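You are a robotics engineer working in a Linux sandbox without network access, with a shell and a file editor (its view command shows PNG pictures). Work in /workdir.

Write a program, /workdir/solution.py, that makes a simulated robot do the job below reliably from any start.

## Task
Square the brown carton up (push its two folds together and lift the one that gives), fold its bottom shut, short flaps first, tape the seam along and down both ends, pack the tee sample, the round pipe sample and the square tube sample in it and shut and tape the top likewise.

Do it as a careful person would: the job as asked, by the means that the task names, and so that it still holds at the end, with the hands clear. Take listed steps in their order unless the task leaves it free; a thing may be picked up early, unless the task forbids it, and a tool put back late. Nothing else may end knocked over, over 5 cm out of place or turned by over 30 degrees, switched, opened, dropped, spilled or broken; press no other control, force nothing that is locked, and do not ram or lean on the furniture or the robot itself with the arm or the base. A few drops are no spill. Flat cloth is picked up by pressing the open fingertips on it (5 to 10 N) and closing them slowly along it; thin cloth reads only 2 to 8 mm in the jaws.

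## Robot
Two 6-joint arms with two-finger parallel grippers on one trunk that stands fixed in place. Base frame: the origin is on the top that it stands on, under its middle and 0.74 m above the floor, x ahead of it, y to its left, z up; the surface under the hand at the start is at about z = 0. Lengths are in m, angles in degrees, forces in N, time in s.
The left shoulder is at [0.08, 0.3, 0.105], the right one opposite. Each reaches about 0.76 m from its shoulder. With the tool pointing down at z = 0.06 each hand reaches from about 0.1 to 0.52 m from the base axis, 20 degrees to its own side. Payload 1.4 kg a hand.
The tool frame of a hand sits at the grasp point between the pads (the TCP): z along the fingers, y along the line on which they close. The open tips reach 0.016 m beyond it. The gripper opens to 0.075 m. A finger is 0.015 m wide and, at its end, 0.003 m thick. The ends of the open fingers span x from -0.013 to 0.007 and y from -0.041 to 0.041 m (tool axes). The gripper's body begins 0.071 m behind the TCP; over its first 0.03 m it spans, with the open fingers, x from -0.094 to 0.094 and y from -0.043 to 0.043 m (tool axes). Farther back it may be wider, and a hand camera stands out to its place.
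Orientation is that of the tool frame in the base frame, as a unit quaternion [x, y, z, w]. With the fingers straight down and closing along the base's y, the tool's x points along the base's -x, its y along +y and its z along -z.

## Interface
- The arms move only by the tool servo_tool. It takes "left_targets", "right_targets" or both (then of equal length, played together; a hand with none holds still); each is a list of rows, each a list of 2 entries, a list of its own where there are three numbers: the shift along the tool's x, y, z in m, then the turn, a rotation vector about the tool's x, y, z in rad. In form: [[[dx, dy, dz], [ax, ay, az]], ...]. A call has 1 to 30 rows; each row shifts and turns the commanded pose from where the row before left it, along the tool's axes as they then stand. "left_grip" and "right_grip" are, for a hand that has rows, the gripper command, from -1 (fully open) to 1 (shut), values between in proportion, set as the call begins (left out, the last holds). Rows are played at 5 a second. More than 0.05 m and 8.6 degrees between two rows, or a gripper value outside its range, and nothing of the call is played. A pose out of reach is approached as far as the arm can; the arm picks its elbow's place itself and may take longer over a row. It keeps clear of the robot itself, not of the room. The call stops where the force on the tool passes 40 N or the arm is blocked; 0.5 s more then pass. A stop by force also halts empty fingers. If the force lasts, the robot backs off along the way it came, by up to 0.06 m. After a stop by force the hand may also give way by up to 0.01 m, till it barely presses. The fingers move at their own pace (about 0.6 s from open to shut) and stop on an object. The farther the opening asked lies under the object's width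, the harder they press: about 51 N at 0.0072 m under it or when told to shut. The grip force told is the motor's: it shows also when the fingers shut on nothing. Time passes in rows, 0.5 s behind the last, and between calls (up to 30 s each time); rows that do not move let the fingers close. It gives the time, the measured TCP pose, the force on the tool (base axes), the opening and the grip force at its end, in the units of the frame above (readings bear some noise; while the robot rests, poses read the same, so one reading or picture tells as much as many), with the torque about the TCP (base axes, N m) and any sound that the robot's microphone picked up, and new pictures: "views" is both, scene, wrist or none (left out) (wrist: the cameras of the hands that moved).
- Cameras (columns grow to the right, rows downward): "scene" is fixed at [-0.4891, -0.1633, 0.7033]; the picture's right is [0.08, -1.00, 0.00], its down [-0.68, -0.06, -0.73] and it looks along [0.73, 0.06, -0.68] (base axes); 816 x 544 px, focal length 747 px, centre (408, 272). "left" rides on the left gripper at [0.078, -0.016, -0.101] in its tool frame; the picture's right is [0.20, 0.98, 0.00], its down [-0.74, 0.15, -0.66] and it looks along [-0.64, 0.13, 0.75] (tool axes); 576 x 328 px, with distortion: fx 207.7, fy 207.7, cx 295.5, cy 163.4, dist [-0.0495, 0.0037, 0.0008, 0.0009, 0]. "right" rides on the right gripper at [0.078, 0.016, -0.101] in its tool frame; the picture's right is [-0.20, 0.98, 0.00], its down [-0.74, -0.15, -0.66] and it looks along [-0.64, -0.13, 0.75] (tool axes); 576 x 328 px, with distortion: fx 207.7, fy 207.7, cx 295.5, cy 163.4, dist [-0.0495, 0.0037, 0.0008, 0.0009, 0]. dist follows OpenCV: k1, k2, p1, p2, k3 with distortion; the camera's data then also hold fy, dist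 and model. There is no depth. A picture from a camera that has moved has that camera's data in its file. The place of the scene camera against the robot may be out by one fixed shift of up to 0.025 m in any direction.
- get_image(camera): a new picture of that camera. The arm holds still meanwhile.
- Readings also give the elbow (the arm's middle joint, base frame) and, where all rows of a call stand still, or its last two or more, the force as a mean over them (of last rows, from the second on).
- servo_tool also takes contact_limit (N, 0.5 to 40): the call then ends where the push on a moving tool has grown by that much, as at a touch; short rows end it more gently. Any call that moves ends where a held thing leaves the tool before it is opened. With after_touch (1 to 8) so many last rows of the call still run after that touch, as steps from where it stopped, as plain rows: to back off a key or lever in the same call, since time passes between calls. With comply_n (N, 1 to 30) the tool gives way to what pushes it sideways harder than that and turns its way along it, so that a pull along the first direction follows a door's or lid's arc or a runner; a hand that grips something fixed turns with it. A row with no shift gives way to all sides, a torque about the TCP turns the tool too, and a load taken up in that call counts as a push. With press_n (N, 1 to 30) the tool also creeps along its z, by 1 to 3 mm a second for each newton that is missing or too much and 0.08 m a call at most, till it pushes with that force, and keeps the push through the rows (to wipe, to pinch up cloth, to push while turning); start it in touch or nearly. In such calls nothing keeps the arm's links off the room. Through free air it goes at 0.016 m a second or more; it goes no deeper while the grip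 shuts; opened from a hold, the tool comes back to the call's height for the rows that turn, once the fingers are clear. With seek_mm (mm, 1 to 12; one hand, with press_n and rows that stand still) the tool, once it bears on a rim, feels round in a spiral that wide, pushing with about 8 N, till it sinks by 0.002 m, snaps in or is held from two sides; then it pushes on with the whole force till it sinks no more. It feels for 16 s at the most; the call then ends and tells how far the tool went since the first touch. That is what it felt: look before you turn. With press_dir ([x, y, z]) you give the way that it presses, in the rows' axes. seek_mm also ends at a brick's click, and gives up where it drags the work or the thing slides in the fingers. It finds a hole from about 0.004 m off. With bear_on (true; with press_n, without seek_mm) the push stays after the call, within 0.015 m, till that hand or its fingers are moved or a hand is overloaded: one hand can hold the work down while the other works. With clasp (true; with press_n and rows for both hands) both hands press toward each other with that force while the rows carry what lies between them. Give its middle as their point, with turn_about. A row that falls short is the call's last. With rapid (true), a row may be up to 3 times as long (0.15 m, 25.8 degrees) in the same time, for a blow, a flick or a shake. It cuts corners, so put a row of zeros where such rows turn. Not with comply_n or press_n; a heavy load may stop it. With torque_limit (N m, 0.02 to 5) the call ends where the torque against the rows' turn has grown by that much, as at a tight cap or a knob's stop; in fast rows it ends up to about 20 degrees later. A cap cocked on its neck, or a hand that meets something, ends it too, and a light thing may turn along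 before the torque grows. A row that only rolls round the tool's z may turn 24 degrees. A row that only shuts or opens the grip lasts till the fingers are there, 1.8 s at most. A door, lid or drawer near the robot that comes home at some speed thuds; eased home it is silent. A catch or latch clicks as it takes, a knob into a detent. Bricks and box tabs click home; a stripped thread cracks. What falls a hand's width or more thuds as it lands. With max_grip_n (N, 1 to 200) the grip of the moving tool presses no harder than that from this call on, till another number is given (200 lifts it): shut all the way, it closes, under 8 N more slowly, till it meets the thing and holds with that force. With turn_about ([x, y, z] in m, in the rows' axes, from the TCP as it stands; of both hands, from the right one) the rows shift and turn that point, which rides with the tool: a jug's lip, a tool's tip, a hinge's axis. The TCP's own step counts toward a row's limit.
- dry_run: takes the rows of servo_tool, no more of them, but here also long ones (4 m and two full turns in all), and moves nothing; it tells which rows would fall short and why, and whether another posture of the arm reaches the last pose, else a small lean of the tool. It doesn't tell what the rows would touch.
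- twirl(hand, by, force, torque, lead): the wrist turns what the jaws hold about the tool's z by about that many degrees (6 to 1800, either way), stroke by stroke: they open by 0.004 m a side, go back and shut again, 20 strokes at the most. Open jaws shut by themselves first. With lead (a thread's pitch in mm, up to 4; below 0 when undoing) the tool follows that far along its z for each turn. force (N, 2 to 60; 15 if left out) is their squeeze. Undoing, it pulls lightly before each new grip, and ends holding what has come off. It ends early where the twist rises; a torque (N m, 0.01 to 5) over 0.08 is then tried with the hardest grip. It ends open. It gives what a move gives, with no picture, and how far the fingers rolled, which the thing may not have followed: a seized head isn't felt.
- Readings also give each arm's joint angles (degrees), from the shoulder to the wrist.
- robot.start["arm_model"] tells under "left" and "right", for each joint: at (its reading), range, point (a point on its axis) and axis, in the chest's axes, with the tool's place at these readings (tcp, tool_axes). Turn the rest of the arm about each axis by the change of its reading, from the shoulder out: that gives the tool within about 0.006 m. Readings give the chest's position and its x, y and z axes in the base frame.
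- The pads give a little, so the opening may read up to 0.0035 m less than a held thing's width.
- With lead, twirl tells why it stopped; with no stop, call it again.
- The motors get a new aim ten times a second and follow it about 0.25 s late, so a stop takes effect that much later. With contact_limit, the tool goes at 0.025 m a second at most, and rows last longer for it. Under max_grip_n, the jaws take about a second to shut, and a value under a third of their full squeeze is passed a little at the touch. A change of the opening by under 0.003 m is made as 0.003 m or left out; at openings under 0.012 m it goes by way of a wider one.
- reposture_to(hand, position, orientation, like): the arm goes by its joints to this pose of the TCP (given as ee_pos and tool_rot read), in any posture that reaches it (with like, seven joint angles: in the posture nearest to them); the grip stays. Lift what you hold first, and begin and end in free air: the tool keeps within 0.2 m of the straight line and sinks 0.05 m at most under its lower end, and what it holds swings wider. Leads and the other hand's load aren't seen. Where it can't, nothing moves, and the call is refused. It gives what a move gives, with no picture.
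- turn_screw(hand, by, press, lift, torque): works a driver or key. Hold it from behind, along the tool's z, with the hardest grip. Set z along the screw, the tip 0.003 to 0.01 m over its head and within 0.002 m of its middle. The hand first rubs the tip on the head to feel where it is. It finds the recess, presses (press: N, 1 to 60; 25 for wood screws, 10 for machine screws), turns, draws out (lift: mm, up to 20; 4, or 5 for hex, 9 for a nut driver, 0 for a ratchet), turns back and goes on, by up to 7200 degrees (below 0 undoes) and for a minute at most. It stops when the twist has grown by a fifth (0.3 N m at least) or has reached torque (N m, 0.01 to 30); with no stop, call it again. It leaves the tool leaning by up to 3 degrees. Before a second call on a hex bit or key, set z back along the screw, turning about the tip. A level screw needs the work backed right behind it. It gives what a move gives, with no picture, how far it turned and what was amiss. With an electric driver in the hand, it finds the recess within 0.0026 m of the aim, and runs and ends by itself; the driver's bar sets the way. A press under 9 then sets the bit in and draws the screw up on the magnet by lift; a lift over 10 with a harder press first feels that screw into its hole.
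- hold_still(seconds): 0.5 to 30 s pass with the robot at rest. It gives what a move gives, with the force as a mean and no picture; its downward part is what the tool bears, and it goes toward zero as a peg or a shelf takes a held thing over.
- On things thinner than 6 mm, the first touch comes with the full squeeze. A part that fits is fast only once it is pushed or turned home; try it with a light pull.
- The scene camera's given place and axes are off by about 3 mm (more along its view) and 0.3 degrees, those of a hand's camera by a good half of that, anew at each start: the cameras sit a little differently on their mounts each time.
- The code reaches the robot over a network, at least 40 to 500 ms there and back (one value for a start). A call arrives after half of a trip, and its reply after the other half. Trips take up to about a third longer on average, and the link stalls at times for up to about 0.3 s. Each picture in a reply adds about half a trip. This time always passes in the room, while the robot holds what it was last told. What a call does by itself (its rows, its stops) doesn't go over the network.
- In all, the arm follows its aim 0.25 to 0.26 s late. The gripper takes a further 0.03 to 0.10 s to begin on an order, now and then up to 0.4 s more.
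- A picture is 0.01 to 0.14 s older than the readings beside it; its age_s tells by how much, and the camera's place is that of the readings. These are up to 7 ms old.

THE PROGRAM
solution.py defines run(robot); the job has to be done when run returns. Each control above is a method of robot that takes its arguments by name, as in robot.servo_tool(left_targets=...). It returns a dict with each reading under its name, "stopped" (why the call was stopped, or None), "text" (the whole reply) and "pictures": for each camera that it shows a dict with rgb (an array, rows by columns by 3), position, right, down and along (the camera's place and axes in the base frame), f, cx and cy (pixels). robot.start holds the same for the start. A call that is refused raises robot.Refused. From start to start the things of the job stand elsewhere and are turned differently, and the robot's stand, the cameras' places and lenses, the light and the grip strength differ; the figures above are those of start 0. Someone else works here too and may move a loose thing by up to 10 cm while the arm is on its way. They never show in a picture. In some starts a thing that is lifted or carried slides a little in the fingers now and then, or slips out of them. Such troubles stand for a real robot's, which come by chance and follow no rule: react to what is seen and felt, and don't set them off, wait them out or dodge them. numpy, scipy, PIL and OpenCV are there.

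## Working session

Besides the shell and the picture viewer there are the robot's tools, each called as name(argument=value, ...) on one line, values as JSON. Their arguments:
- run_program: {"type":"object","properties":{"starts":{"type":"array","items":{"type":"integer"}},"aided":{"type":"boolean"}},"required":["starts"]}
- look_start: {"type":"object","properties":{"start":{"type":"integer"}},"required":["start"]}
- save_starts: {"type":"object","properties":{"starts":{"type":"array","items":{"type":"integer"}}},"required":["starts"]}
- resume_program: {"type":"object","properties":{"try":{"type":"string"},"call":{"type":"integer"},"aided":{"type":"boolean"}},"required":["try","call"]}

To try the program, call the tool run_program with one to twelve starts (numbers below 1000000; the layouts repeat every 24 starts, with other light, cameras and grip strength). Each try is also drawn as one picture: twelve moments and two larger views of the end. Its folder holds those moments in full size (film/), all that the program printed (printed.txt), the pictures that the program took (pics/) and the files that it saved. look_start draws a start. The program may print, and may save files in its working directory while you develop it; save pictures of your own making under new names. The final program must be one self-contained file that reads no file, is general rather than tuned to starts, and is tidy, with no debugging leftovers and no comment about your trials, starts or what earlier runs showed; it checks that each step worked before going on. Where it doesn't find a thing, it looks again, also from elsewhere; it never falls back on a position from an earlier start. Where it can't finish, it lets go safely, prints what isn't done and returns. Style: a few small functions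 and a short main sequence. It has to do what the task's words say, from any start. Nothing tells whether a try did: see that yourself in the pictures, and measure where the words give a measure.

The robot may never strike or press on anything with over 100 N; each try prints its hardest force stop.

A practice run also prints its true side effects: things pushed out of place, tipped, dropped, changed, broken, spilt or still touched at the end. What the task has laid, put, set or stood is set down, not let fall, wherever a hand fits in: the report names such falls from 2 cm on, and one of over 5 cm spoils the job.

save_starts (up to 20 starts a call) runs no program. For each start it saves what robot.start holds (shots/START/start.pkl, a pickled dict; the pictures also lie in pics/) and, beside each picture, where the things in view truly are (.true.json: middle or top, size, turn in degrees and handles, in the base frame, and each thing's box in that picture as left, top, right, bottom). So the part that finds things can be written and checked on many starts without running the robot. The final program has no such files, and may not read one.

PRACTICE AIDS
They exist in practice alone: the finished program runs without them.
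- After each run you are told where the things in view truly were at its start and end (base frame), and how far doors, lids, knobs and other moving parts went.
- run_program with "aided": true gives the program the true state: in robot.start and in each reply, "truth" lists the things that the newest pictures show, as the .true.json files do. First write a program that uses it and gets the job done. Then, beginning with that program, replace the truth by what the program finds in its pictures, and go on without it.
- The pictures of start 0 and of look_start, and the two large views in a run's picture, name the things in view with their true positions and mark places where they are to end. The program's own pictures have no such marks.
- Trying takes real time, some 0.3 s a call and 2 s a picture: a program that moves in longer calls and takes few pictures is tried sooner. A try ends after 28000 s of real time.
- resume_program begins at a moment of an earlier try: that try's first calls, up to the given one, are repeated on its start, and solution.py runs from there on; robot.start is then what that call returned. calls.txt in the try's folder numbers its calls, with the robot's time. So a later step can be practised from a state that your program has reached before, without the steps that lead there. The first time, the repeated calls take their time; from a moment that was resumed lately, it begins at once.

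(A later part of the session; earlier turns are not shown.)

```bash
cd /workdir && cat src/a_geo.py
```

```text
"""Square a flat carton up, shut and tape its bottom, pack three samples, shut and tape its top."""
from contextlib import suppress
from copy import copy

import cv2
import numpy as np
from scipy.linalg import block_diag
from scipy.spatial import ConvexHull
from scipy.spatial.transform import Rotation

rad, deg, norm = np.radians, np.degrees, np.linalg.norm


class Trouble(Exception):
    """A step did not work."""


class Blocked(Trouble):
    """A hand cannot get where it should; nothing has moved."""


# ---------------------------------------------------------------- geometry (m, degrees, 4x4 poses)

def V(*a):
    return np.stack(np.broadcast_arrays(*a), -1).astype(float)


def unit(v):
    return np.asarray(v, float) / norm(v)


def wrap(a, period=360):
    return (a + period / 2) % period - period / 2


def turn(axis, angle):
    i, j = (axis + 1) % 3, (axis + 2) % 3
    M = np.zeros(np.shape(angle) + (3, 3))
    M[..., axis, axis] = 1
    M[..., i, i] = M[..., j, j] = np.cos(rad(angle))
    M[..., j, i] = np.sin(rad(angle))
    M[..., i, j] = -M[..., j, i]
    return M


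def rx(a):
    return turn(0, a)


def ry(a):
    return turn(1, a)


def rz(a):
    return turn(2, a)


def rot(v):
    return Rotation.from_rotvec(v).as_matrix()


def rotvec(M):
    return Rotation.from_matrix(M).as_rotvec()


def T(p=(0, 0, 0), axes=np.eye(3)):
    M = np.zeros(np.broadcast_shapes(np.shape(p)[:-1], np.shape(axes)[:-2]) + (4, 4))
    M[..., :3, :3], M[..., :3, 3], M[..., 3, 3] = axes, p, 1
    return M


def inv(M):
    return np.linalg.inv(M)


def xf(M, P):
    """Points P, given in the frame (or frames) M, in the outer frame."""
    P = np.asarray(P, float)
    return P @ np.swapaxes(M[..., :3, :3], -1, -2) + (M[..., None, :3, 3] if P.ndim > 1 else M[..., :3, 3])


def shift(M, d):
    return T(d) @ M


def frame(z, x):
    z = unit(z)
    x = unit(np.asarray(x, float) - z * (z @ np.asarray(x, float)))
    return np.stack([x, np.cross(z, x), z], 1)


def flat(x, y, yaw, z=0):
    return T(V(x, y, z), rz(yaw))


def yaw_of(M):
    return deg(np.arctan2(M[1, 0], M[0, 0]))


def lerp(A, B, t):
    return T(A[:3, 3] + (B[:3, 3] - A[:3, 3]) * t, A[:3, :3] @ rot(rotvec(A[:3, :3].T @ B[:3, :3]) * t))


def dist(A, B):
    return norm(A[:3, 3] - B[:3, 3]), deg(norm(rotvec(A[:3, :3].T @ B[:3, :3])))


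def line(A, B, step=.03, angle=7):
    d, a = dist(A, B)
    n = max(1, int(np.ceil(max(d / step, a / angle))))
    return [lerp(A, B, (i + 1) / n) for i in range(n)]


def to_segment(P, A, B):
    d = (B - A)[..., None, :]
    P = P - A[..., None, :]
    t = np.clip((P * d).sum(-1) / (d * d).sum(-1), 0, 1)
    return norm(P - t[..., None] * d, axis=-1)


def solid(M, normals, offsets):
    """A convex obstacle: its outward normals and their offsets."""
    N = np.asarray(normals, float) @ M[:3, :3].T
    return N, np.asarray(offsets, float) + N @ M[:3, 3]


def box(M, lo, hi):
    return solid(M, np.vstack([np.eye(3), -np.eye(3)]), np.r_[hi, -np.asarray(lo)])


def outside(P, radii, solids):
    """How far the balls P stay outside the solids."""
    gaps = [((P @ N.T - d).max(-1) - radii).min(-1) for N, d in solids]
    return np.min(gaps + [np.ones(P.shape[:-2])], 0)


def grid(*axes):
    return np.array(np.meshgrid(*axes), float).reshape(len(axes), -1).T


def optimise(score, middle, span, step, count):
    """The numbers within the span around the middle for which score(*numbers) is highest."""
    rng = np.random.default_rng(0)
    tries = middle + np.vstack([0 * span, rng.uniform(-1, 1, (count, len(span))) * span])
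    for size in (.8, .55, .35, .2, .1, 0):
        best = tries[np.argsort(-score(*tries.T))[:30]]
        tries = np.vstack([best, np.repeat(best, 12, 0) + rng.normal(size=(12 * len(best), len(span))) * step * size])
        tries = np.clip(tries, middle - span, middle + span)
    return tries[0]


def choose(room, usual, span, enough=.025):
    """Numbers near the usual ones for which room(*numbers) is enough, or else as large as can be."""
    usual, span = V(*usual), V(*span)
    return optimise(lambda *x: np.minimum(room(*x), enough) - .008 * norm((V(*x) - usual) / span, axis=-1),
                    usual, span, span / 3, 800)


# ---------------------------------------------------------------- the arms

L, R = 'left', 'right'
OTHER = {L: R, R: L}
BUILT = {L: V(.06, .3, .105), R: V(.06, -.3, .105)}
BASE = dict(BUILT)                              # where the arms stand by the latest pictures
LO = {L: V(-173, -88, 2, -88, -88, -118), R: V(-148, -88, 2, -88, -88, -118)}
HI = {L: V(148, 118, 175, 88, 88, 118), R: V(173, 118, 175, 88, 88, 118)}
UPPER, FORE, BEND, LINK = .264, np.hypot(.245, .06), deg(np.arctan2(.06, .245)), .074
FLANGE, REACH = ry(90), V(.044, 0, .1663)
SLACK = V(.42, .45, .9, .95, .75, .85)          # how far friction leaves each joint behind its aim
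STIFF = V(80, 80, 80, 10, 10, 10)               # N m per rad
BIAS = V(3, 3, 3, 12, 12, 6)                    # the most by which a joint's aim is corrected
END = V(.002, 0, .016)                          # the end of the shut fingers
TIP = T(-END)
X, Y, Z = np.eye(3)


def pointing(head, pitch, roll=0):
    """Axes of a tool that points toward head and down by pitch; unrolled, its camera is underneath."""
    return rz(head) @ ry(pitch) @ rx(roll) @ FLANGE


def tip(S, p, *angles):
    """The tool pose that has the fingers' end at p, pointing so, in the frame S."""
    return S @ T(p, pointing(*angles)) @ TIP


def chain(h, q):
    """Tool pose and shoulder, elbow and the two wrist points, for one or many sets of joint angles."""
    q1, q2, q3, q4, q5, q6 = np.moveaxis(q, -1, 0)
    A = rz(q1)
    B = A @ ry(q2 + q3 + q4 - 90)
    s = BASE[h] + A[..., 0] * .02
    e = s + (A @ ry(q2))[..., 2] * UPPER
    w = e + (A @ ry(q2 + q3 - BEND))[..., 2] * FORE
    c = w + B[..., 0] * LINK
    axes = B @ rz(-q5) @ rx(q6) @ FLANGE
    return T(c + axes @ REACH, axes), s, e, w, c


def fk(h, q):
    return chain(h, np.asarray(q, float))[0]


def ik(h, M):
    """Joint angles for one or many tool poses, and how far they stay within the limits."""
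    M = np.asarray(M)
    c = M[..., :3, 3] - M[..., :3, :3] @ REACH - BASE[h]
    q1 = deg(np.arctan2(c[..., 1], c[..., 0]))
    A = rz(-q1) @ M[..., :3, :3] @ FLANGE.T
    q5 = -deg(np.arcsin(np.clip(A[..., 1, 0], -1, 1)))
    pitch = wrap(deg(np.arctan2(-A[..., 2, 0], A[..., 0, 0])) - 60) + 60
    A = rz(q5) @ ry(-pitch) @ A
    radius = np.hypot(c[..., 0], c[..., 1])
    out = radius - .02 - LINK * np.cos(rad(pitch))
    up = c[..., 2] + LINK * np.sin(rad(pitch))
    span = np.hypot(out, up)
    g = np.arccos(np.clip((span ** 2 - UPPER ** 2 - FORE ** 2) / (2 * UPPER * FORE), -1, 1))
    q2 = deg(np.arctan2(out, up) - np.arctan2(FORE * np.sin(g), UPPER + FORE * np.cos(g)))
    q3 = deg(g) + BEND
    q = np.stack([q1, q2, q3, pitch + 90 - q2 - q3, q5, deg(np.arctan2(A[..., 2, 1], A[..., 1, 1]))], -1)
    return q, np.min([np.minimum(q - LO[h], HI[h] - q).min(-1), (UPPER + FORE - span) * 1000, (radius - .05) * 400], 0)


def jacobian(h, q):
    M, s, e, w, c = chain(h, q)
    side = rz(q[..., 0])[..., 1]
    axes, points = (np.stack(np.broadcast_arrays(*rows), -1) for rows in (
        (Z, side, side, side, np.cross(side, c - w) / LINK, M[..., :3, 2]), (BASE[h], s, e, w, c, c)))
    return np.concatenate([np.cross(axes, M[..., :3, 3:] - points, axis=-2), axes], -2)


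def lead(h, q, force, at=END):
    """By how much the joints must be aimed beyond q to exert the force at this point of the tool."""
    force, arm = np.broadcast_arrays(force, fk(h, q)[..., :3, :3] @ at)
    wrench = np.concatenate([force, np.cross(arm, force)], -1)
    return deg((wrench[..., None] * jacobian(h, q)).sum(-2) / STIFF)


def joint_line(h, a, b):
    """Tool poses along a straight line of the joints."""
    probe = fk(h, np.linspace(a, b, 21))
    n = 20 * max(max(d / .04, t / 7.5) for d, t in map(dist, probe, probe[1:]))
    return list(fk(h, np.linspace(a, b, int(n) + 3))[1:])


def hand_balls(h, gap):
    """Centres and radii of balls that fill the hand, the two fingertips first."""
    g, k = gap / 2, .016 if h == R else -.016
    half = [(0, g, .004, .011), (-.018, g + .005, -.04, .026), (-.06, .025, -.074, .035)]
    return np.array([(x, y * side, z, r) for x, y, z, r in half for side in (1, -1)]
                    + [(.08, k, -.11, .024), (.03, 0, -.1, .02), (-.044, 0, -.14, .04)])


def skim(h, axes, normal):
    """By how many degrees the shut hand stands off a face with this normal that its fingertips touch."""
    k = .016 if h == R else -.016
    corners = np.vstack([grid([.007, -.06], [-.027, .027], [-.052]), grid([-.094], [-.043, .043], [-.065]),
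                         grid([.1], [k - .022, k + .022], [-.1])]) - END
    return deg(np.arcsin(((corners / norm(corners, axis=1)[:, None]) @ np.swapaxes(axes, -1, -2) @ normal).min(-1)))


def arm_balls(h, q, hand):
    """Centres and radii of balls that fill the hand (first) and the arm, with shoulder and elbow."""
    M, s, e, w, c = chain(h, q)
    links = [c, w] + [e + (w - e) * t for t in np.arange(0, 1, .17)] + [s + (e - s) * t for t in (.2, .45, .7)]
    P = np.concatenate([xf(M, hand[:, :3]), np.stack(links, -2)], -2)
    return P, np.r_[hand[:, 3], .042, .042, [.035] * 9], s, e


def stand():
    """Ends and radii of the camera post and of the feet of the arms."""
    return {'foot': (0 * Z, .055 * Z, .048), 'pole': (.1 * Z, V(-.195, 0, .6), .035),
            **{h: (p - .105 * Z, p - .015 * Z, .065) for h, p in BASE.items()}}


def off_stand(P, radii):
    return {k: to_segment(P, a, b) - r - radii for k, (a, b, r) in stand().items()}
```

```bash
cd /workdir && cat src/d_things.py src/f_handle.py
```

```text
# ---------------------------------------------------------------- the things

LONG, SHORT, FLAP, WALL = .11, .075, .075, .004     # half sides within the carton, a flap's length, the card
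HINGE = V(.0465, .0505, .0465, .0505)               # from the middle of the walls to the hinge of each flap


class Thing:
    """Something on the bench at x (place, turn and what else may vary), with shapes, their poses and colour probes.

    A probe is a set of points with a score each for bench, card, orange, red, green and plain."""
    spread, parts = V(.02, .02, 8), T()[None]

    def __init__(self, *x):
        self.x = V(*x)

    @property
    def pose(self):
        return flat(*self.x[:3])

    def poses(self, x):
        return np.broadcast_to(flat(*x) @ self.parts, (len(self.shapes), 4, 4))

    def solids(self, x):
        return [solid(M, s.normals, s.offsets) for s, M in zip(self.shapes, self.poses(x))]


class Leaflet(Thing):
    name, parts = 'leaflet', T([(0, -.0965, 0), (0, 0, 0)], rx(V(-26.8, 0)))
    shapes = [block((-.21, 0, 0), (.21, .001, .297), PLAIN, .02),
              block((-.21, -.096, 0), (.21, .096, .001), PLAIN, .02)]
    probes = [(xf(parts[0], grid(np.linspace(-.2, .2, 9), [0], np.linspace(.008, .285, 7))), (-2, .5, .5, 0, -1, .5)),
              (xf(parts[0], grid([-.15, -.05, .05, .15], [0], [.05, .07, .17, .19])), (-1, .8, .8, 0, -1, -.4)),
              (xf(parts[0], grid(np.linspace(-.2, .2, 9), [0], [.008])), (-1, -.5, -1, -1, -1, .4)),
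              (grid(np.linspace(-.24, .24, 11), [-.112], [0]), (.7, .3, 0, 0, 0, -.7)),
              (grid([-.235, .235], [-.1, -.08], [0]), (.5, .2, 0, 0, 0, -.5))]

    def solids(self, x):
        return [solid(flat(*x), [X, -X, Z, (0, -.893, .451), (0, .977, .214), -Y], [.21, .21, .266, .087, .094, .097])]


class Gun(Thing):
    name = 'tape gun'
    shapes = [drum(.038, .01, .053, .005, .053, ORANGE), drum(.038, .01, .037, .005, .055, RED),
              block((-.153, -.028, .015), (-.028, -.006, .043), RED, .008)]
    probes = [(grid(np.linspace(-.145, -.04, 8), [-.017], [.035]), (-.5, -.5, 0, 1, -.5, -.3)),
              (grid([.02, .056], [-.008, .028], [.055]), (-.3, -.3, 0, .6, -.3, -.2)),
              (rz(np.arange(0, 360, 45))[:, :, 0] * .045 + (.038, .01, .052), (-.4, 0, .6, 0, -.4, -.2))]

    balls = np.array([(.141, -.05, .029, .028), (.093, -.021, .029, .03), (.038, .01, .029, .058)]
                     + [(x, -.017, .029, .022) for x in (-.04, -.075, -.11, -.14)])
    width, opening, weight = .022, .06, 4.5

    def solids(self, x):
        return [box(flat(*x), (-.154, -.03, 0), (0, 0, .045)), box(flat(*x), (-.02, -.063, 0), (.154, .063, .058))]

    def grasp(self, along=0, head=0, pitch=90, roll=0):
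        return T(V(-.062 + along, -.018, .023), pointing(175 + head, pitch, roll))


class Carton(Thing):
    """x goes on with the angle of its walls and those of its upper flaps. It lies as long as its height is 0."""
    name, height, lower = 'carton', 0, np.zeros(4)
    spread = V(.02, .02, 8, 6, 2, 2, 2, 2)
    shapes = ([block((0, -w, -h), (WALL, w, h), CARD) for w, h in zip((SHORT, LONG) * 2, HINGE)]
              + [block((-WALL / 2, WALL - w, 0), (WALL / 2, w - WALL, FLAP), CARD) for w in (SHORT, LONG) * 4])

    def but(self, pose=None, angle=None, upper=None, **others):
        """A guess at the carton after a change."""
        guess = copy(self)
        guess.x = np.r_[self.x[:3] if pose is None else (*pose[:2, 3], yaw_of(pose)),
                        self.x[3] if angle is None else angle, self.x[4:] if upper is None else upper]
        vars(guess).update(others)
        return guess

    def poses(self, x):
        """Poses of the walls (facing +x, +y, -x, -y), their upper flaps and their lower flaps."""
        side = rz(-x[3])[:, 0] * SHORT
        middle = T(Z * self.height) if self.height else T(ry(-x[3])[:, 0] * SHORT + Z * WALL, rx(-90))
        walls = flat(*x[:3]) @ middle @ T([X * LONG, -side, -X * LONG, side], rz(V(90 - x[3], 90, 270 - x[3], 270)))
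        return np.concatenate([walls] + [walls @ T(axes=rx(a)) @ T(V(WALL / 2, 0, HINGE), ry(-bent))
                                         for a, bent in ((0, x[4:]), (180, self.lower))])

    @property
    def probes(self):
        P = marks(self.shapes, self.poses(np.r_[0, 0, 0, self.x[3:]]))
        middle, half = (P.max(0) + P.min(0)) / 2, (P.max(0) - P.min(0)) / 2
        rim = grid(*[np.linspace(-1, 1, 7)] * 2, [0])
        return [(middle + (P[::len(P) // 70] - middle) * .9, (-1.5, 1, 1, 0, -.5, -.5)),
                (rim[abs(rim).max(1) == 1] * (half + .012) + middle * (1, 1, 0), (.3, -.3, 0, 0, 0, 0))]


class Sample(Thing):
    """A grey piece of metal; half is half its size, and width is what the jaws hold of it."""
    spread, weight = V(.015, .015, 15), 1

    @property
    def probes(self):
        ring = grid(*[np.linspace(-1, 1, 5)] * 2, [0])
        P = marks(self.shapes, self.poses(np.zeros(3)))
        return [(P[::3] * .8 + Z * .003, (-1, -1, -1, -1, -1, 1)),
                (ring[abs(ring).max(1) == 1] * (self.half + .007), (.5, 0, 0, 0, 0, -.5))]

    @property
    def balls(self):
        return V(V(-1, 0, 1) * (self.half[0] - self.half[1]), 0, self.half[2], self.half[1] + .004)

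    def solids(self, x):
        return [box(flat(*x), self.half * (-1, -1, 0), self.half * (1, 1, 2))]

    def grasp(self, along=0, head=0, pitch=90, roll=0):
        return T(V(along, 0, self.half[2] + .007), pointing(head, pitch, roll))


class Tee(Sample):
    name, half, width, opening = 'tee sample', V(.04, .024, .018), .005, .045
    shapes = [block((-.04, -.024, 0), (.04, .024, .005), PLAIN, .006),
              block((-.04, -.0025, 0), (.04, .0025, .036), PLAIN, .006)]


class Pipe(Sample):
    name, half, width, opening = 'round pipe sample', V(.024, .024, .019), .048, .075
    shapes = [drum(0, 0, .024, 0, .038, PLAIN)]


class Tube(Sample):
    name, half, width, opening = 'square tube sample', V(.045, .015, .015), .03, .065
    shapes = [block((-.045, -.015, 0), (.045, .015, .03), PLAIN, .006)]


class Held(Thing):
    """A thing in a hand that is at a known pose; x is by how much it has slipped and turned there."""
    spread = V(.004, .004, .004, 2.5, 6, 2.5)

    def __init__(self, hand, thing, hold):
        super().__init__(*np.zeros(6))
        self.hand, self.shapes, self.hold = hand, thing.shapes, hold

    def slipped(self, x):
        return T(x[:3], rot(rad(x[3:]))) @ self.hold

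    def poses(self, x):
        return np.broadcast_to(self.hand @ self.slipped(x), (len(self.shapes), 4, 4))


def locate(b, thing, views, x, slack):
    """Fits the thing's numbers and the robot's misreadings together; gives the share of outline met first."""
    n, strain = len(x), np.zeros(len(DOUBT))
    for h, pushes in b.push.items():
        strain[SLOT[h]:][:9] = sum(norm(force) for force, _ in pushes) / 15
    doubt = b.doubt + np.diag(DOUBT * strain) ** 2
    for view in views:
        view.screens = [] if isinstance(thing, (Carton, Leaflet)) else b.solids.get('carton', [])
    x, spread, share = refine(views, thing.shapes, lambda x: (thing.poses(x[:n]), [v.camera(x[n:]) for v in views]),
                              np.r_[x, b.fix], block_diag(np.diag(thing.spread ** 2), doubt), slack)
    return share, x[:n], x[n:], spread[n:, n:]


def seek(b, thing, views, span, slack):
    """The best fit for the thing within the span around where it was last."""
    fit = locate(b, thing, views, thing.x, slack)
    if fit[0] > .7:
        return fit
    b.align(views)
    span, step, probes = V(*span), np.minimum(V(*span) / 4, (.025, .025, 12)), thing.probes
    x = optimise(lambda *x: suit(views, probes, flat(*x)), thing.x[:3], span, step, int(np.prod(1 + 2 * span / step)))
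    return max(fit, locate(b, thing, views, np.r_[x, thing.x[3:]], slack), key=lambda fit: fit[0])


def note(b, thing):
    b.solids[thing.name] = thing.solids(thing.x)


def find(b, guesses, views, span=(.13, .13, 30), slack=.02, least=.3):
    """Gives that guess at a thing which the views bear out best, and notes where it is. None if they show none."""
    (share, x, fix, doubt), thing = max(((seek(b, g, views, span, slack), g) for g in guesses), key=lambda f: f[0][0])
    if share < least:
        return None
    thing.x, thing.share = x, share
    note(b, thing)
    if share > .7 and not any(b.push.values()):
        b.correct(fix, doubt)
    return thing


# ---------------------------------------------------------------- handling things

REST = {L: V(-75, -35, 95, 60, 0, 0), R: V(-45, -35, 95, 60, 0, 0)}


def withdraw(b, h):
    b.travel(h, fk(h, REST[h]))


def bring(b, goals, gaps=()):
    """Takes the hands to their goals one after the other, the second first out of the way if need be."""
    for i, (h, goal) in enumerate(goals.items()):
        idle = not i and not b.push[OTHER[h]]
        gap = dict(gaps).get(h)
        if idle and b.room(h, ik(h, goal)[0], list(b.solids), tips=.03) < min(.015, b.fit(h, [goal], ['arm'], None)):
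            withdraw(b, OTHER[h])
        try:
            b.travel(h, goal, gap)
        except Blocked:
            if not idle:
                raise
            withdraw(b, OTHER[h])
            b.travel(h, goal, gap)


def see(b, *guesses, least=.6):
    """Finds a thing anew and gives the guess that fits. Where the cameras don't show it, they look from elsewhere."""
    thing, views = guesses[0], b.look()
    middle = xf(thing.pose, Z * (.1 if thing.name == 'carton' else .02))
    for h, slant, roll in ((R, .6, 0), (L, .7, 0), (R, 1, 70), (L, 1, -70), (R, .3, -70), (None, 0, 0)):
        found = find(b, guesses, views, least=least if h else .4)
        if found:
            return found
        if h and not b.push[h] and norm(middle - BASE[h]) < .85:
            with suppress(Blocked):
                views += glance(b, h, middle, slant, .3, roll) + b.look('scene')
    raise Trouble(f'the {thing.name} is not to be seen')


def approach(b, thing, plan, gaps):
    """Brings the hands to the poses of plan(), and does so anew if the thing has been moved meanwhile."""
    for _ in range(4):
        before = thing.pose
        bring(b, plan(), gaps)
        there = dict(b.goal)
        if not find(b, [thing], b.look(), least=.5):
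            see(b, thing)
        moved = [dist(thing.pose, before)[0]] + [dist(b.goal[h], there[h])[0] for h in BASE]
        if max(moved) < .012 and dist(thing.pose, before)[1] < (6 if thing.name != Pipe.name else 360):
            return
    raise Trouble(f'the {thing.name} does not stay put')


def movable(b):
    """The names of what can be got out of the way."""
    return 'carton', 'tape gun', 'arm', 'others', *b.samples


def clearance(b, P, skip=()):
    """How far the points of a thing stay from the robot's stand and from other things."""
    return np.min([g.min(-1) for g in off_stand(P, .012).values()] + [outside(P, 0, b.obstacles(skip))], 0)


def backed(M, by=.03):
    """The tool pose from which to go to M."""
    return shift(M, (Z - M[..., :3, 2]) * by)


def best_grasp(b, thing):
    """Place along the thing, head, pitch and roll for the right hand, as upright as its reach allows."""
    if thing is b.gun:
        return V(0, 0, 90, 0)

    def room(*x):
        M = thing.pose @ thing.grasp(*x)
        return b.fit(R, [M, backed(M)], (thing.name, 'arm'), thing.opening)

    if thing.name == Pipe.name:
        thing.x[2] = deg(np.arctan2(*(thing.pose[:3, 3] - BASE[R])[1::-1]))
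    span = (thing.half[0] - .0239, 15 + 45 * (thing.name == Pipe.name), 45, 10)
    return max((choose(room, (0, head, 90, 0), span, .015) for head in (0, 180)), key=lambda x: room(*x))


def pick(b, thing, grasp=None, width=None):
    """Takes the thing with the right hand; grasp is the tool's pose on it."""
    def plan():
        x[:] = best_grasp(b, thing)
        return {R: backed(thing.pose @ (thing.grasp(*x) if grasp is None else grasp))}

    x = np.zeros(4)
    approach(b, thing, plan, {R: thing.opening})
    above = plan()[R]
    if dist(above, b.goal[R])[1] > 20:
        bring(b, {R: above})
    M = backed(above, -.03)
    b.move(R, lerp(M, above, .6))
    b.settle(R)
    b.move(R, M, .01)
    b.settle(R)
    b.grip(R, 1)
    if abs(b.gap(R) + .001 - (width or thing.width)) > .004:
        raise Trouble(f'the {thing.name} was missed')
    b.held = thing, inv(thing.grasp(x[0], 180 * round(x[1] / 180), x[2])) if grasp is None else inv(M) @ thing.pose
    b.load[R] = np.c_[xf(b.held[1], thing.balls[:, :3]), thing.balls[:, 3]]
    b.push[R] = [weight(b)]
    del b.solids[thing.name]
    b.move(R, above, .012)


def weight(b):
    thing, hold = b.held
    return Z * thing.weight, xf(hold, thing.balls[:4, :3].mean(0) * .6)


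def put(b, pose, over=.05, opening=None):
    """Sets what the right hand holds down at the pose."""
    thing, hold = b.held
    M = pose @ inv(hold)
    bring(b, {R: shift(M, Z * over)})
    b.move(R, shift(M, Z * .02), .02)
    b.settle(R)
    b.move(R, shift(M, Z * .008), .006)
    b.relax(R)
    b.move(R, shift(b.touch(R, M), Z * -.001))
    release(b, opening or thing.opening)
    b.move(R, backed(b.goal[R], over / 2), .015)


def release(b, opening):
    thing, hold = b.held
    pose = b.pose(R) @ hold
    thing.x = V(*pose[:2, 3], yaw_of(pose))
    b.held, b.load[R] = None, np.zeros((0, 4))
    note(b, thing)
    b.grip(R, jaws(opening))


def free_spot(b, thing, hold, usual, span, zone):
    """A pose on the open bench and outside the zone, near the usual one, where the right hand can set the thing."""
    def room(x, y, yaw):
        pose = flat(x, y, yaw)
        P, r, M = xf(pose, thing.balls[:, :3]), thing.balls[:, 3], pose @ inv(hold)
        inland = (b.bench[1] - P[..., :4, :] @ b.bench[0].T).min((-1, -2)) - .04
        return np.min([inland, outside(P, r, b.obstacles([thing.name])) - .015,
                       outside(P, r, zone) + .02, b.fit(R, [M, shift(M, Z * .05)], (thing.name, 'arm'), .06)], 0)

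    x = choose(room, usual, span, .015)
    print('spot', thing.name, I(x * MM), round(float(room(*x)), 3))
    return flat(*x)


def set_aside(b, thing, zone):
    """Moves the thing out of the zone, if it lies there."""
    if outside(xf(thing.pose, thing.balls[:, :3]), thing.balls[:, 3], zone) < -.008:
        pick(b, thing)
        put(b, free_spot(b, thing, b.held[1], thing.x, (.35, .35, 45), zone))
        see(b, thing, least=.5)
```

```bash
cd /workdir && cat src/g_square.py src/h_flaps.py
```

```text
# ---------------------------------------------------------------- squaring the carton up and turning it over

def fold(angle):
    """The fold that rises, in the frame of the lying carton."""
    return V(LONG, 0, WALL) + ry(-angle)[..., 0] * 2 * SHORT


def upright_tip(C, p, tilt, out=28, at=END):
    """Shut fingers with their flat toward -x, the hand leaning toward +x by tilt and toward -y by out."""
    return C @ T(p, ry(tilt) @ rx(out) @ pointing(0, 90, -90)) @ T(-at)


def anchor(C, z=0):
    return tip(C, (-.117, 0, z), -18, 52, -90)


PAW = V(.002, .0375, .016)      # the end of one of the open fingers


def astride(C, angle, up=0, off=0):
    """Open fingers astride the rising fold, one on the roof and one behind the wall."""
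    behind = max(0, WALL / np.sin(rad(angle)) - .014 / np.tan(rad(angle))) + off
    return upright_tip(C, fold(angle) + V(behind - .0728, 0, WALL + .001 + up), 14, 18, PAW)


def finger(C, x, y, head, pitch, z=.012):
    return tip(C, V(x, y, z), head, pitch, -90)


def squaring_room(b, x, y, yaw):
    """How much room the carton has there to rise and lean over, and both hands to work on it."""
    C, loose = flat(x, y, yaw), movable(b)
    swept = np.array([fold(a) * (1, 0, up) + V(-back, y, 0) for a in (2, 30, 60, 90, 115, 135) for up in (.5, 1)
                      for back in np.linspace(0, .22, 5) for y in (-.126, -.06, .126)])
    right = [upright_tip(C, (.28, 0, .03), 28), upright_tip(C, fold(50), -2), astride(C, 90), astride(C, 137)]
    return np.min([clearance(b, xf(C, swept), loose), b.fit(R, right, loose),
                   b.fit(L, [anchor(C @ T(-X * .02), .02), finger(C, -.085, .04, -10, 60)], loose),
                   b.fit(L, [anchor(C)], loose, force=C[..., :3, 0] * 22 - Z * 19) + .015], 0)


def drag(b, goal):
    """Slides the flat carton to the goal under a fingertip of each hand."""
    def room(h, *x):
        return b.fit(h, [finger(C, *x, z) for C in (b.carton.pose, goal) for z in (.01, .05)], ('carton', 'arm'))

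    def plan():
        for h, usual in ((L, (-.06, .02, 0, 75)), (R, (.1, .03, 0, 98))):
            spots[h] = choose(lambda *x: room(h, *x), usual, (.04, .06, 40, 23), .02)
        return {h: finger(b.carton.pose, *spots[h], .05) for h in BASE}

    spots = {}
    approach(b, b.carton, plan, {L: 0, R: 0})
    C = b.carton.pose
    for h in BASE:
        b.goal[h] = b.touch(h, finger(C, *spots[h]))
        b.press(h, -4 * Z)
    paths = {h: [M @ inv(C) @ b.goal[h] for M in line(C, goal, .012, 3)] for h in BASE}
    b.push = {h: [(unit((paths[h][-1] - b.goal[h])[:3, 3]) * 2 - 4 * Z, END)] for h in BASE}
    b.follow(paths, .006, 3)
    b.relax(L, R)
    b.moves({h: shift(b.pose(h), Z * .04) for h in BASE})
    b.carton = see(b, b.carton.but(goal))


def push_folds(b, height):
    """Pushes the two folds of the flat carton together and lifts the right one, which gives."""
    approach(b, b.carton, lambda: {L: anchor(b.carton.pose @ T(-X * .008), .04),
                                   R: upright_tip(b.carton.pose, (.28, 0, .03), 28)}, {L: 0, R: 0})
    C = b.carton.pose
    u = C[:3, 0]
    b.move(L, anchor(C, .02))
    b.settle(L)
    b.goal[L] = b.touch(L, anchor(C, .004))
    b.press(L, -14 * Z)
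    z = xf(b.touch(R, upright_tip(C, (.28, 0, 0), 28)), END)[2] + height
    b.move(R, upright_tip(C, (.28, 0, z + .006), 28))
    b.move(R, upright_tip(C, (.27, 0, z), 28))
    b.settle(R)
    b.move(R, upright_tip(C, (.25, 0, z), 28), .005)
    for angle, force in ((2, 5), (2, 10), (2, 16), (2, 22), (2, 28), (5, 28), (8, 28), (11, 26), (15, 24), (20, 20),
                         (28, 16), (38, 12), (50, 9), (62, 7), (76, 5), (90, 4)):
        b.push = {L: [(u * force * .8 - Z * max(14, force * .7), END)],
                  R: [(C[:3, :3] @ unit(V(-LONG, 0, WALL) - fold(angle)) * force, END)]}
        p = fold(angle) - fold(2) + V(.25 + .01 * min(1, (angle - 2) / 30), 0, z)
        b.play({R: line(b.goal[R], upright_tip(C, p, np.clip(32 - .6 * angle, -3, 28)), .006), L: [b.goal[L]] * 2})
    b.hold(20)
    b.relax(R)
    b.play({R: [upright_tip(C, fold(a) + V(.0003 * (90 - a), 0, 0), -3) for a in range(86, 14, -4)]})
    b.nudge(R, u * .02 + Z * .03)
    b.relax(L)
    b.nudge(L, Z * .03 - u * .01)
    b.carton = see(b, *[b.carton.but(angle=a) for a in (40, 25, 55, 2)])


def lean_over(b):
    """Leans the half open carton over to the other side and holds it there, so that it springs back to square."""
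    approach(b, b.carton, lambda: {L: anchor(b.carton.pose @ T(-X * .008), .03),
                                   R: astride(b.carton.pose, b.carton.x[3], .035, .015)}, {L: 0, R: .075})
    C, now = b.carton.pose, b.carton.x[3]
    u = C[:3, 0]

    def lean(steps):
        for a, along, down in steps:
            if a > now:
                b.push[R] = [(-u * along, PAW * (1, -1, 1)), (-Z * down, PAW)]
                b.move(R, astride(C, a, .003 * (not down)), .008)

    b.goal[L] = b.touch(L, anchor(C, .004))
    b.press(L, u * 3 - Z * 6)
    b.move(R, astride(C, now, .004, .012), .008)
    b.settle(R)
    lean([(now + 5, 2, 0), (55, 3, 0), (70, 3, 0), (82, 3, 2), (89, 3, 9), (93, 2, 19)])
    b.relax(L)
    b.nudge(L, (Z - u) * .02)
    note(b, b.carton.but(angle=93))
    withdraw(b, L)
    lean([(102, 0, 16), (115, 0, 9), (130, 0, 5), (138, 0, 4)])
    b.hold(30)
    b.hold(25)
    b.relax(R)
    b.play({R: [astride(C, a, .005) for a in range(134, 76, -4)]})
    b.nudge(R, u * .012 + Z * .008)
    b.carton = see(b, *[b.carton.but(angle=a) for a in (90, 75, 55)])


def square_up(b, place):
    enough = squaring_room(b, *place[:2, 3], yaw_of(place)) - .008
    for height in (.009, .008, .011, .007, .009):
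        for _ in range(3):
            if b.carton.x[3] < 12 and (squaring_room(b, *b.carton.x[:3]) < enough
                                       or (V(*dist(b.carton.pose, place)) > (.025, 6)).any()):
                drag(b, place)
        if b.carton.x[3] < 12:
            push_folds(b, height)
    for _ in range(3):
        if 12 < b.carton.x[3] < 85:
            lean_over(b)
    if not 83 < b.carton.x[3] < 100:
        raise Trouble('the carton is not square')


SIDE = {L: -1, R: 1}


def pin(h, F, off, *angles):
    """A fingertip on an end wall; F lies midway between the two walls."""
    return tip(F, X * SIDE[h] * (LONG + WALL + .001 + off), *angles)


def pin_room(b, h, way, angles, skip):
    """How well a hand that points so fits on the end wall all along the way, with only its tip touching."""
    poses = [pin(h, way[0], .025, *angles)] + [pin(h, F, 0, *angles) for F in way]
    return np.minimum(b.fit(h, poses, skip, force=way[0][..., :3, 0] * -6 * SIDE[h]),
                      skim(h, pointing(*angles), X * SIDE[h]) / 800)


def clasp(b, course, force):
    """Holds the carton between a fingertip on each end wall, and takes their middle through the frames of course()."""
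    def plan():
        way = course()
        for h, usual in ((L, (0, 20, 0)), (R, (135, 25, 0))):
            angles[h] = choose(lambda *x: pin_room(b, h, way, x, ('carton', 'arm')), usual, (45, 40, 180), .02)
        print('#pins', {h: (I(a), round(float(pin_room(b, h, way, a, ('carton', 'arm'))), 3)) for h, a in angles.items()})
        return {h: pin(h, way[0], .025, *angles[h]) for h in BASE}

    angles = {}
    approach(b, b.carton, plan, {L: 0, R: 0})
    way = course()
    b.moves({h: pin(h, way[0], .015, *angles[h]) for h in BASE})
    b.settle(L, R)
    b.moves({h: pin(h, way[0], 0, *angles[h]) for h in BASE}, .008)
    for F, G in zip([way[0]] + way, way):
        b.push = {h: [(-SIDE[h] * G[:3, 0] * force, END)] for h in BASE}
        b.play({h: [pin(h, M, 0, *angles[h]) for M in line(F, G, .008, 2) + [G] * 2] for h in BASE})
        b.say('pin', L, R)
        if norm(xf(b.pose(L), END) - xf(b.pose(R), END)) < 2 * LONG - .02:
            break
    b.relax(L, R)
    b.hold(2)
    b.moves({h: pin(h, G, .025, *angles[h]) for h in BASE}, .008)


def slide(b, goal, within=(.012, 4)):
    """Slides the open carton to the goal. The fingers press a little aslant, so that it stays square."""
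    def course():
        c = b.carton
        F = T(Z * max(c.height - .02, .07), rz((c.x[3] - 90) / 3)) if c.height else T(ry(-c.x[3])[:, 0] * .05, ry(-3))
        return [M @ F for M in (c.pose, lerp(c.pose, goal, .5), goal)]

    for _ in range(3):
        if (V(*dist(b.carton.pose, goal)) > within).any():
            clasp(b, course, 3.5)
            b.carton = see(b, b.carton.but(goal))


def nip(C, angle, slant, x, off=0):
    """Jaws on the near edge of the lying carton's roof, coming in aslant from the left."""
    return C @ T(fold(angle) + V(x - LONG, -.107 - off, WALL / 2), rz(-slant) @ frame(Y, -X)) @ T(Z * -off)


def tipped(C, angle):
    """The lying carton's frame when it has been tipped away from the robot and still touches the bench."""
    return C @ T(Z * (.126 * np.sin(rad(angle)) + .079 * np.cos(rad(angle))), rx(-angle)) @ T(Z * -.079)


def nip_room(b, C, slant, x, skip):
    poses = [nip(C, 90, slant, x, .028)] + [nip(tipped(C, a), 90, slant, x) for a in (0, 30)]
    corner = xf(inv(nip(T(), 90, slant, x)), (-.112, -.1215, .156))[..., 0]
    return np.minimum(b.fit(L, poses, skip, .04), corner - .001)


def tipping_place(b, near):
    """Where the lying carton has room and the left hand gets at its roof."""
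    def room(x, y, yaw, *grasp):
        C, corners = flat(x, y, yaw), grid(np.linspace(-.114, .114, 7), (-.126, .126), (0, .08, .16))
        return np.minimum(clearance(b, xf(C, corners), movable(b)), nip_room(b, C, *grasp, movable(b)))

    return flat(*choose(room, (*near[:2, 3], yaw_of(near), 55, -.04), (.12, .2, 45, 20, .06), .014)[:3])


def stand_up(b, goal):
    """Takes the lying carton by its near flap and stands it at the goal, bottom up."""
    def plan():
        grasp[:] = choose(lambda *x: nip_room(b, b.carton.pose, *x, ('carton', 'arm')), (58, -.04), (20, .06), .02)
        return {L: nip(b.carton.pose, b.carton.x[3], *grasp, .03)}

    grasp = np.zeros(2)
    withdraw(b, R)
    approach(b, b.carton, plan, {L: .04})
    c = b.carton
    b.move(L, plan()[L])
    b.settle(L)
    b.move(L, nip(c.pose, c.x[3], *grasp), .01)
    b.settle(L)
    b.grip(L, 1)
    b.say('nip', L)
    b.press(L, Z * -2.5)
    b.follow({L: [nip(c.pose, a, *grasp) for a in np.arange(c.x[3], 108, 2)]}, .01, 2)
    b.say('lean', L)
    b.relax(L)
    b.play({L: [nip(c.pose, a, *grasp) for a in range(106, 90, -2)]})
    b.say('back', L)
    b.push[L] = [(Z * 1.2, Z * .09)]
    way = [shift(tipped(lerp(c.pose, goal, (a / 90) ** 2), a), Z * min(a / 1500, .01)) for a in range(2, 91, 2)]
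    b.play({L: [nip(C, 92, *grasp) for C in way]})
    b.settle(L)
    b.say('over', L)
    b.relax(L)
    b.nudge(L, Z * -.012, .003)
    b.say('down', L)
    b.grip(L, jaws(.03))
    b.move(L, nip(tipped(goal, 90), 92, *grasp, .03), .01)
    b.carton = see(b, c.but(goal, 88, height=.127), c, c.but(goal))


# ---------------------------------------------------------------- folding the flaps

RIGHT, FAR, LEFT, NEAR = range(4)


def spot(c, i, angle, reach=.057, along=0):
    """A frame on the outside of upper flap i (or of its wall): x out of the card, z away from the hinge."""
    return c.poses(c.x)[i] @ T(V(WALL / 2, 0, HINGE[i]), ry(-angle)) @ T((WALL / 2, along, reach))


def poke(c, F, off, angles, at=END):
    """The tool pose that has this point of the fingers over the spot F."""
    return T(xf(F, X * off), c.pose[:3, :3] @ pointing(*angles)) @ T(-at)


def finger_way(b, h, i, end, along, usual, span, gap=0, other=None):
    """Gives the pose of a finger on flap i for any angle, such that the hand clears the flaps on either side."""
    c, start = b.carton, b.carton.x[4 + i]
    beside = [part for k, part in enumerate(c.solids(c.x)) if (k - i) % 2 and k % 4 != LEFT]

    def pose(angle, off, x):
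        return poke(c, spot(c, i, angle, .057 + 2 * off * (gap > 0), along), off, x, END + Y * gap / 2)

    def room(*x):
        poses = [pose(start, .02, x)] + [pose(a, 0, x) for a in np.linspace(start, end, 4)]
        gaps = [b.apart(h, ik(h, M)[0], [other], 0) + .015 for M in poses[2:] if other is not None]
        return np.min(gaps + [b.fit(h, poses, ('carton', 'arm'), gap, beside),
                              skim(h, poses[0][..., :3, :3], spot(c, i, end)[:3, 0]) / 800 + .02], 0)

    best = choose(room, usual, span, .015)
    print('#way', h, I(best), round(float(room(*best)), 3))
    return lambda angle, off=0: pose(angle, off, best)


STANCE = {LEFT: ((0, 12, 0), (2, 25, 2), .06), RIGHT: ((135, 25, 0), (45, 40, 150), 0),
          NEAR: ((90, 42, 0), (45, 40, 150), 0)}      # of a hand that backs up a wall: angles, their span, opening


def backstop(b, h, i, along, others):
    """Gives the pose of the fingertips by wall i, clear of the other hand at these poses."""
    c, (usual, span, gap) = b.carton, STANCE[i]
    F = spot(c, i, 0, -.016, along)

    def room(*x):
        poses = [poke(c, F, off, x) for off in (0, .02)]
        return np.min([b.fit(h, poses, ('carton', 'arm'), gap, force=-7 * F[:3, 0]),
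                       b.apart(h, ik(h, poses[0])[0], others, 0), skim(h, poses[0][..., :3, :3], F[:3, 0]) / 800], 0)

    best = choose(room, usual, span, .015)
    print('#stop', h, I(best), round(float(room(*best)), 3))
    return lambda off: poke(c, F, off, best)


def sprung(angle):
    """Where a flap comes to rest that has been held at this angle."""
    return .78 * angle - 25


def bend(b, h, i, way, end, force, answer, firm, gap=0):
    """Folds flap i under a finger and holds it till the crease has set. The other hand meets the force with answer."""
    c, other, start = b.carton, OTHER[h], b.carton.x[4 + i]
    b.move(h, way(start), .008)
    angles = np.linspace(start, end, int((end - start) / 14) + 2)
    for a, z in zip(angles, angles[1:]):
        F = -spot(c, i, min(z, 120))[:3, 0] * force * min(1, .35 + (z - start) / 60)
        b.push = {h: [(F, END + Y * gap / 2)], other: [(answer(F), END)]}
        b.follow({h: [way(k) for k in np.linspace(a, z, 4)[1:]], **({other: [b.goal[other]]} if firm else {})}, .006, 2)
    for _ in range(2):
        b.hold(28)
    b.say('held', h, other)
    b.relax(*((L, R) if firm else (h,)))
    free = sprung(end) - 10
    b.play({h: [way(a) for a in np.arange(end, free, -4)] + [way(free, .015)], other: [b.goal[other]]})


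def check_flap(b, i, end):
    """Looks whether flap i has stayed folded. Where a long one has not, the short ones have been in its way."""
    angles = (sprung(end), 25, 3) if i in (FAR, NEAR) else (sprung(end), 3)
    b.carton = see(b, *[b.carton.but(upper=np.where(np.arange(4) == i, a, b.carton.x[4:])) for a in angles])
    if i in (FAR, NEAR) and b.carton.x[4 + i] < 30:
        b.carton.x[[4 + LEFT, 4 + RIGHT]] = 75


def fold_against(b, h, i, wall, end, force, along, usual, span, gap=0):
    """Folds flap i with one hand while a fingertip of the other backs the carton up at this wall."""
    other, start = OTHER[h], b.carton.x[4 + i]

    def plan():
        way = finger_way(b, h, i, end, along, usual, span, gap)
        stop = backstop(b, other, wall, -along, [way(a) for a in np.linspace(start, end, 4)])
        ways[:] = way, stop
        return {other: stop(.02), h: way(start, .02)}

    ways = []
    approach(b, b.carton, plan, {h: gap, other: STANCE[wall][2]})
    bring(b, plan())
    b.settle(L, R)
    (way, stop), out = ways, spot(b.carton, wall, 0)[:3, 0]
    b.move(other, stop(.001), .008)
    bend(b, h, i, way, end, force, lambda F: -out * .8 * max(0, F @ out), True, gap)
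    b.move(other, stop(.02), .01)
    check_flap(b, i, end)


def on_top(c, x, y, z, head=0, pitch=48):
    """Fingers on the shut flaps."""
    return tip(c.pose, V(x, y, c.height + HINGE[FAR] + WALL / 2 + .003 + z), head, pitch, 0)


def fold_held(b, i, end, force, hold, usual, span):
    """The right hand folds flap i while the left one holds the carton down at this point of its top."""
    def plan():
        ways[:] = [finger_way(b, R, i, end, .012 * (i == NEAR), usual, span, other=on_top(b.carton, *hold, 0))]
        return {L: on_top(b.carton, *hold, .065), R: ways[0](b.carton.x[4 + i], .02)}

    ways = []
    approach(b, b.carton, plan, {L: 0, R: 0})
    bring(b, plan())
    b.settle(L, R)
    c = b.carton
    b.move(R, ways[0](c.x[4 + i]), .008)
    for z, push in ((.035, 0), (.02, 4), (.008, 8), (0, 13), (0, 17)):
        b.push[L] = [(-Z * push, END)]
        b.move(L, on_top(c, *hold, z), .005)
    b.say('down', L)
    bend(b, R, i, ways[0], end, force, lambda F: F * (-.6, -.6, 0) - 17 * Z, False)
    b.relax(L)
    b.move(L, on_top(c, *hold, .065), .006)
    check_flap(b, i, end)


def shut(b):
    """Folds the upper flaps in. The short ones go first, and well past flat, since they spring back."""
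    for _ in range(14):
        flaps = b.carton.x[4:]
        if flaps[RIGHT] > 35:
            slide(b, b.station, (.025, 7))
        if flaps[RIGHT] < 35:
            fold_against(b, R, RIGHT, LEFT, 120, 7, 0, (20, 70, 0), (50, 15, 180))
        elif flaps[LEFT] < 35:
            fold_against(b, L, LEFT, RIGHT, 110, 6.5, 0, (0, 62, 0), (20, 15, 20))
        elif flaps[LEFT] < 85:
            fold_against(b, R, LEFT, LEFT, 152, 7, 0, (107, 76, 90), (60, 25, 180))
        elif flaps[RIGHT] < 85:
            fold_held(b, RIGHT, 155, 7, (-.098, 0), (20, 70, 0), (50, 15, 180))
        elif flaps[FAR] < 38:
            fold_against(b, L, FAR, NEAR, 92, 10, .03, (0, 40, 0), (10, 22, 10), .04)
        elif flaps[NEAR] < 38:
            fold_held(b, NEAR, 92, 10, (-.04, .033), (75, 38, 0), (40, 30, 150))
        else:
            return
    raise Trouble('the flaps do not stay folded')
```

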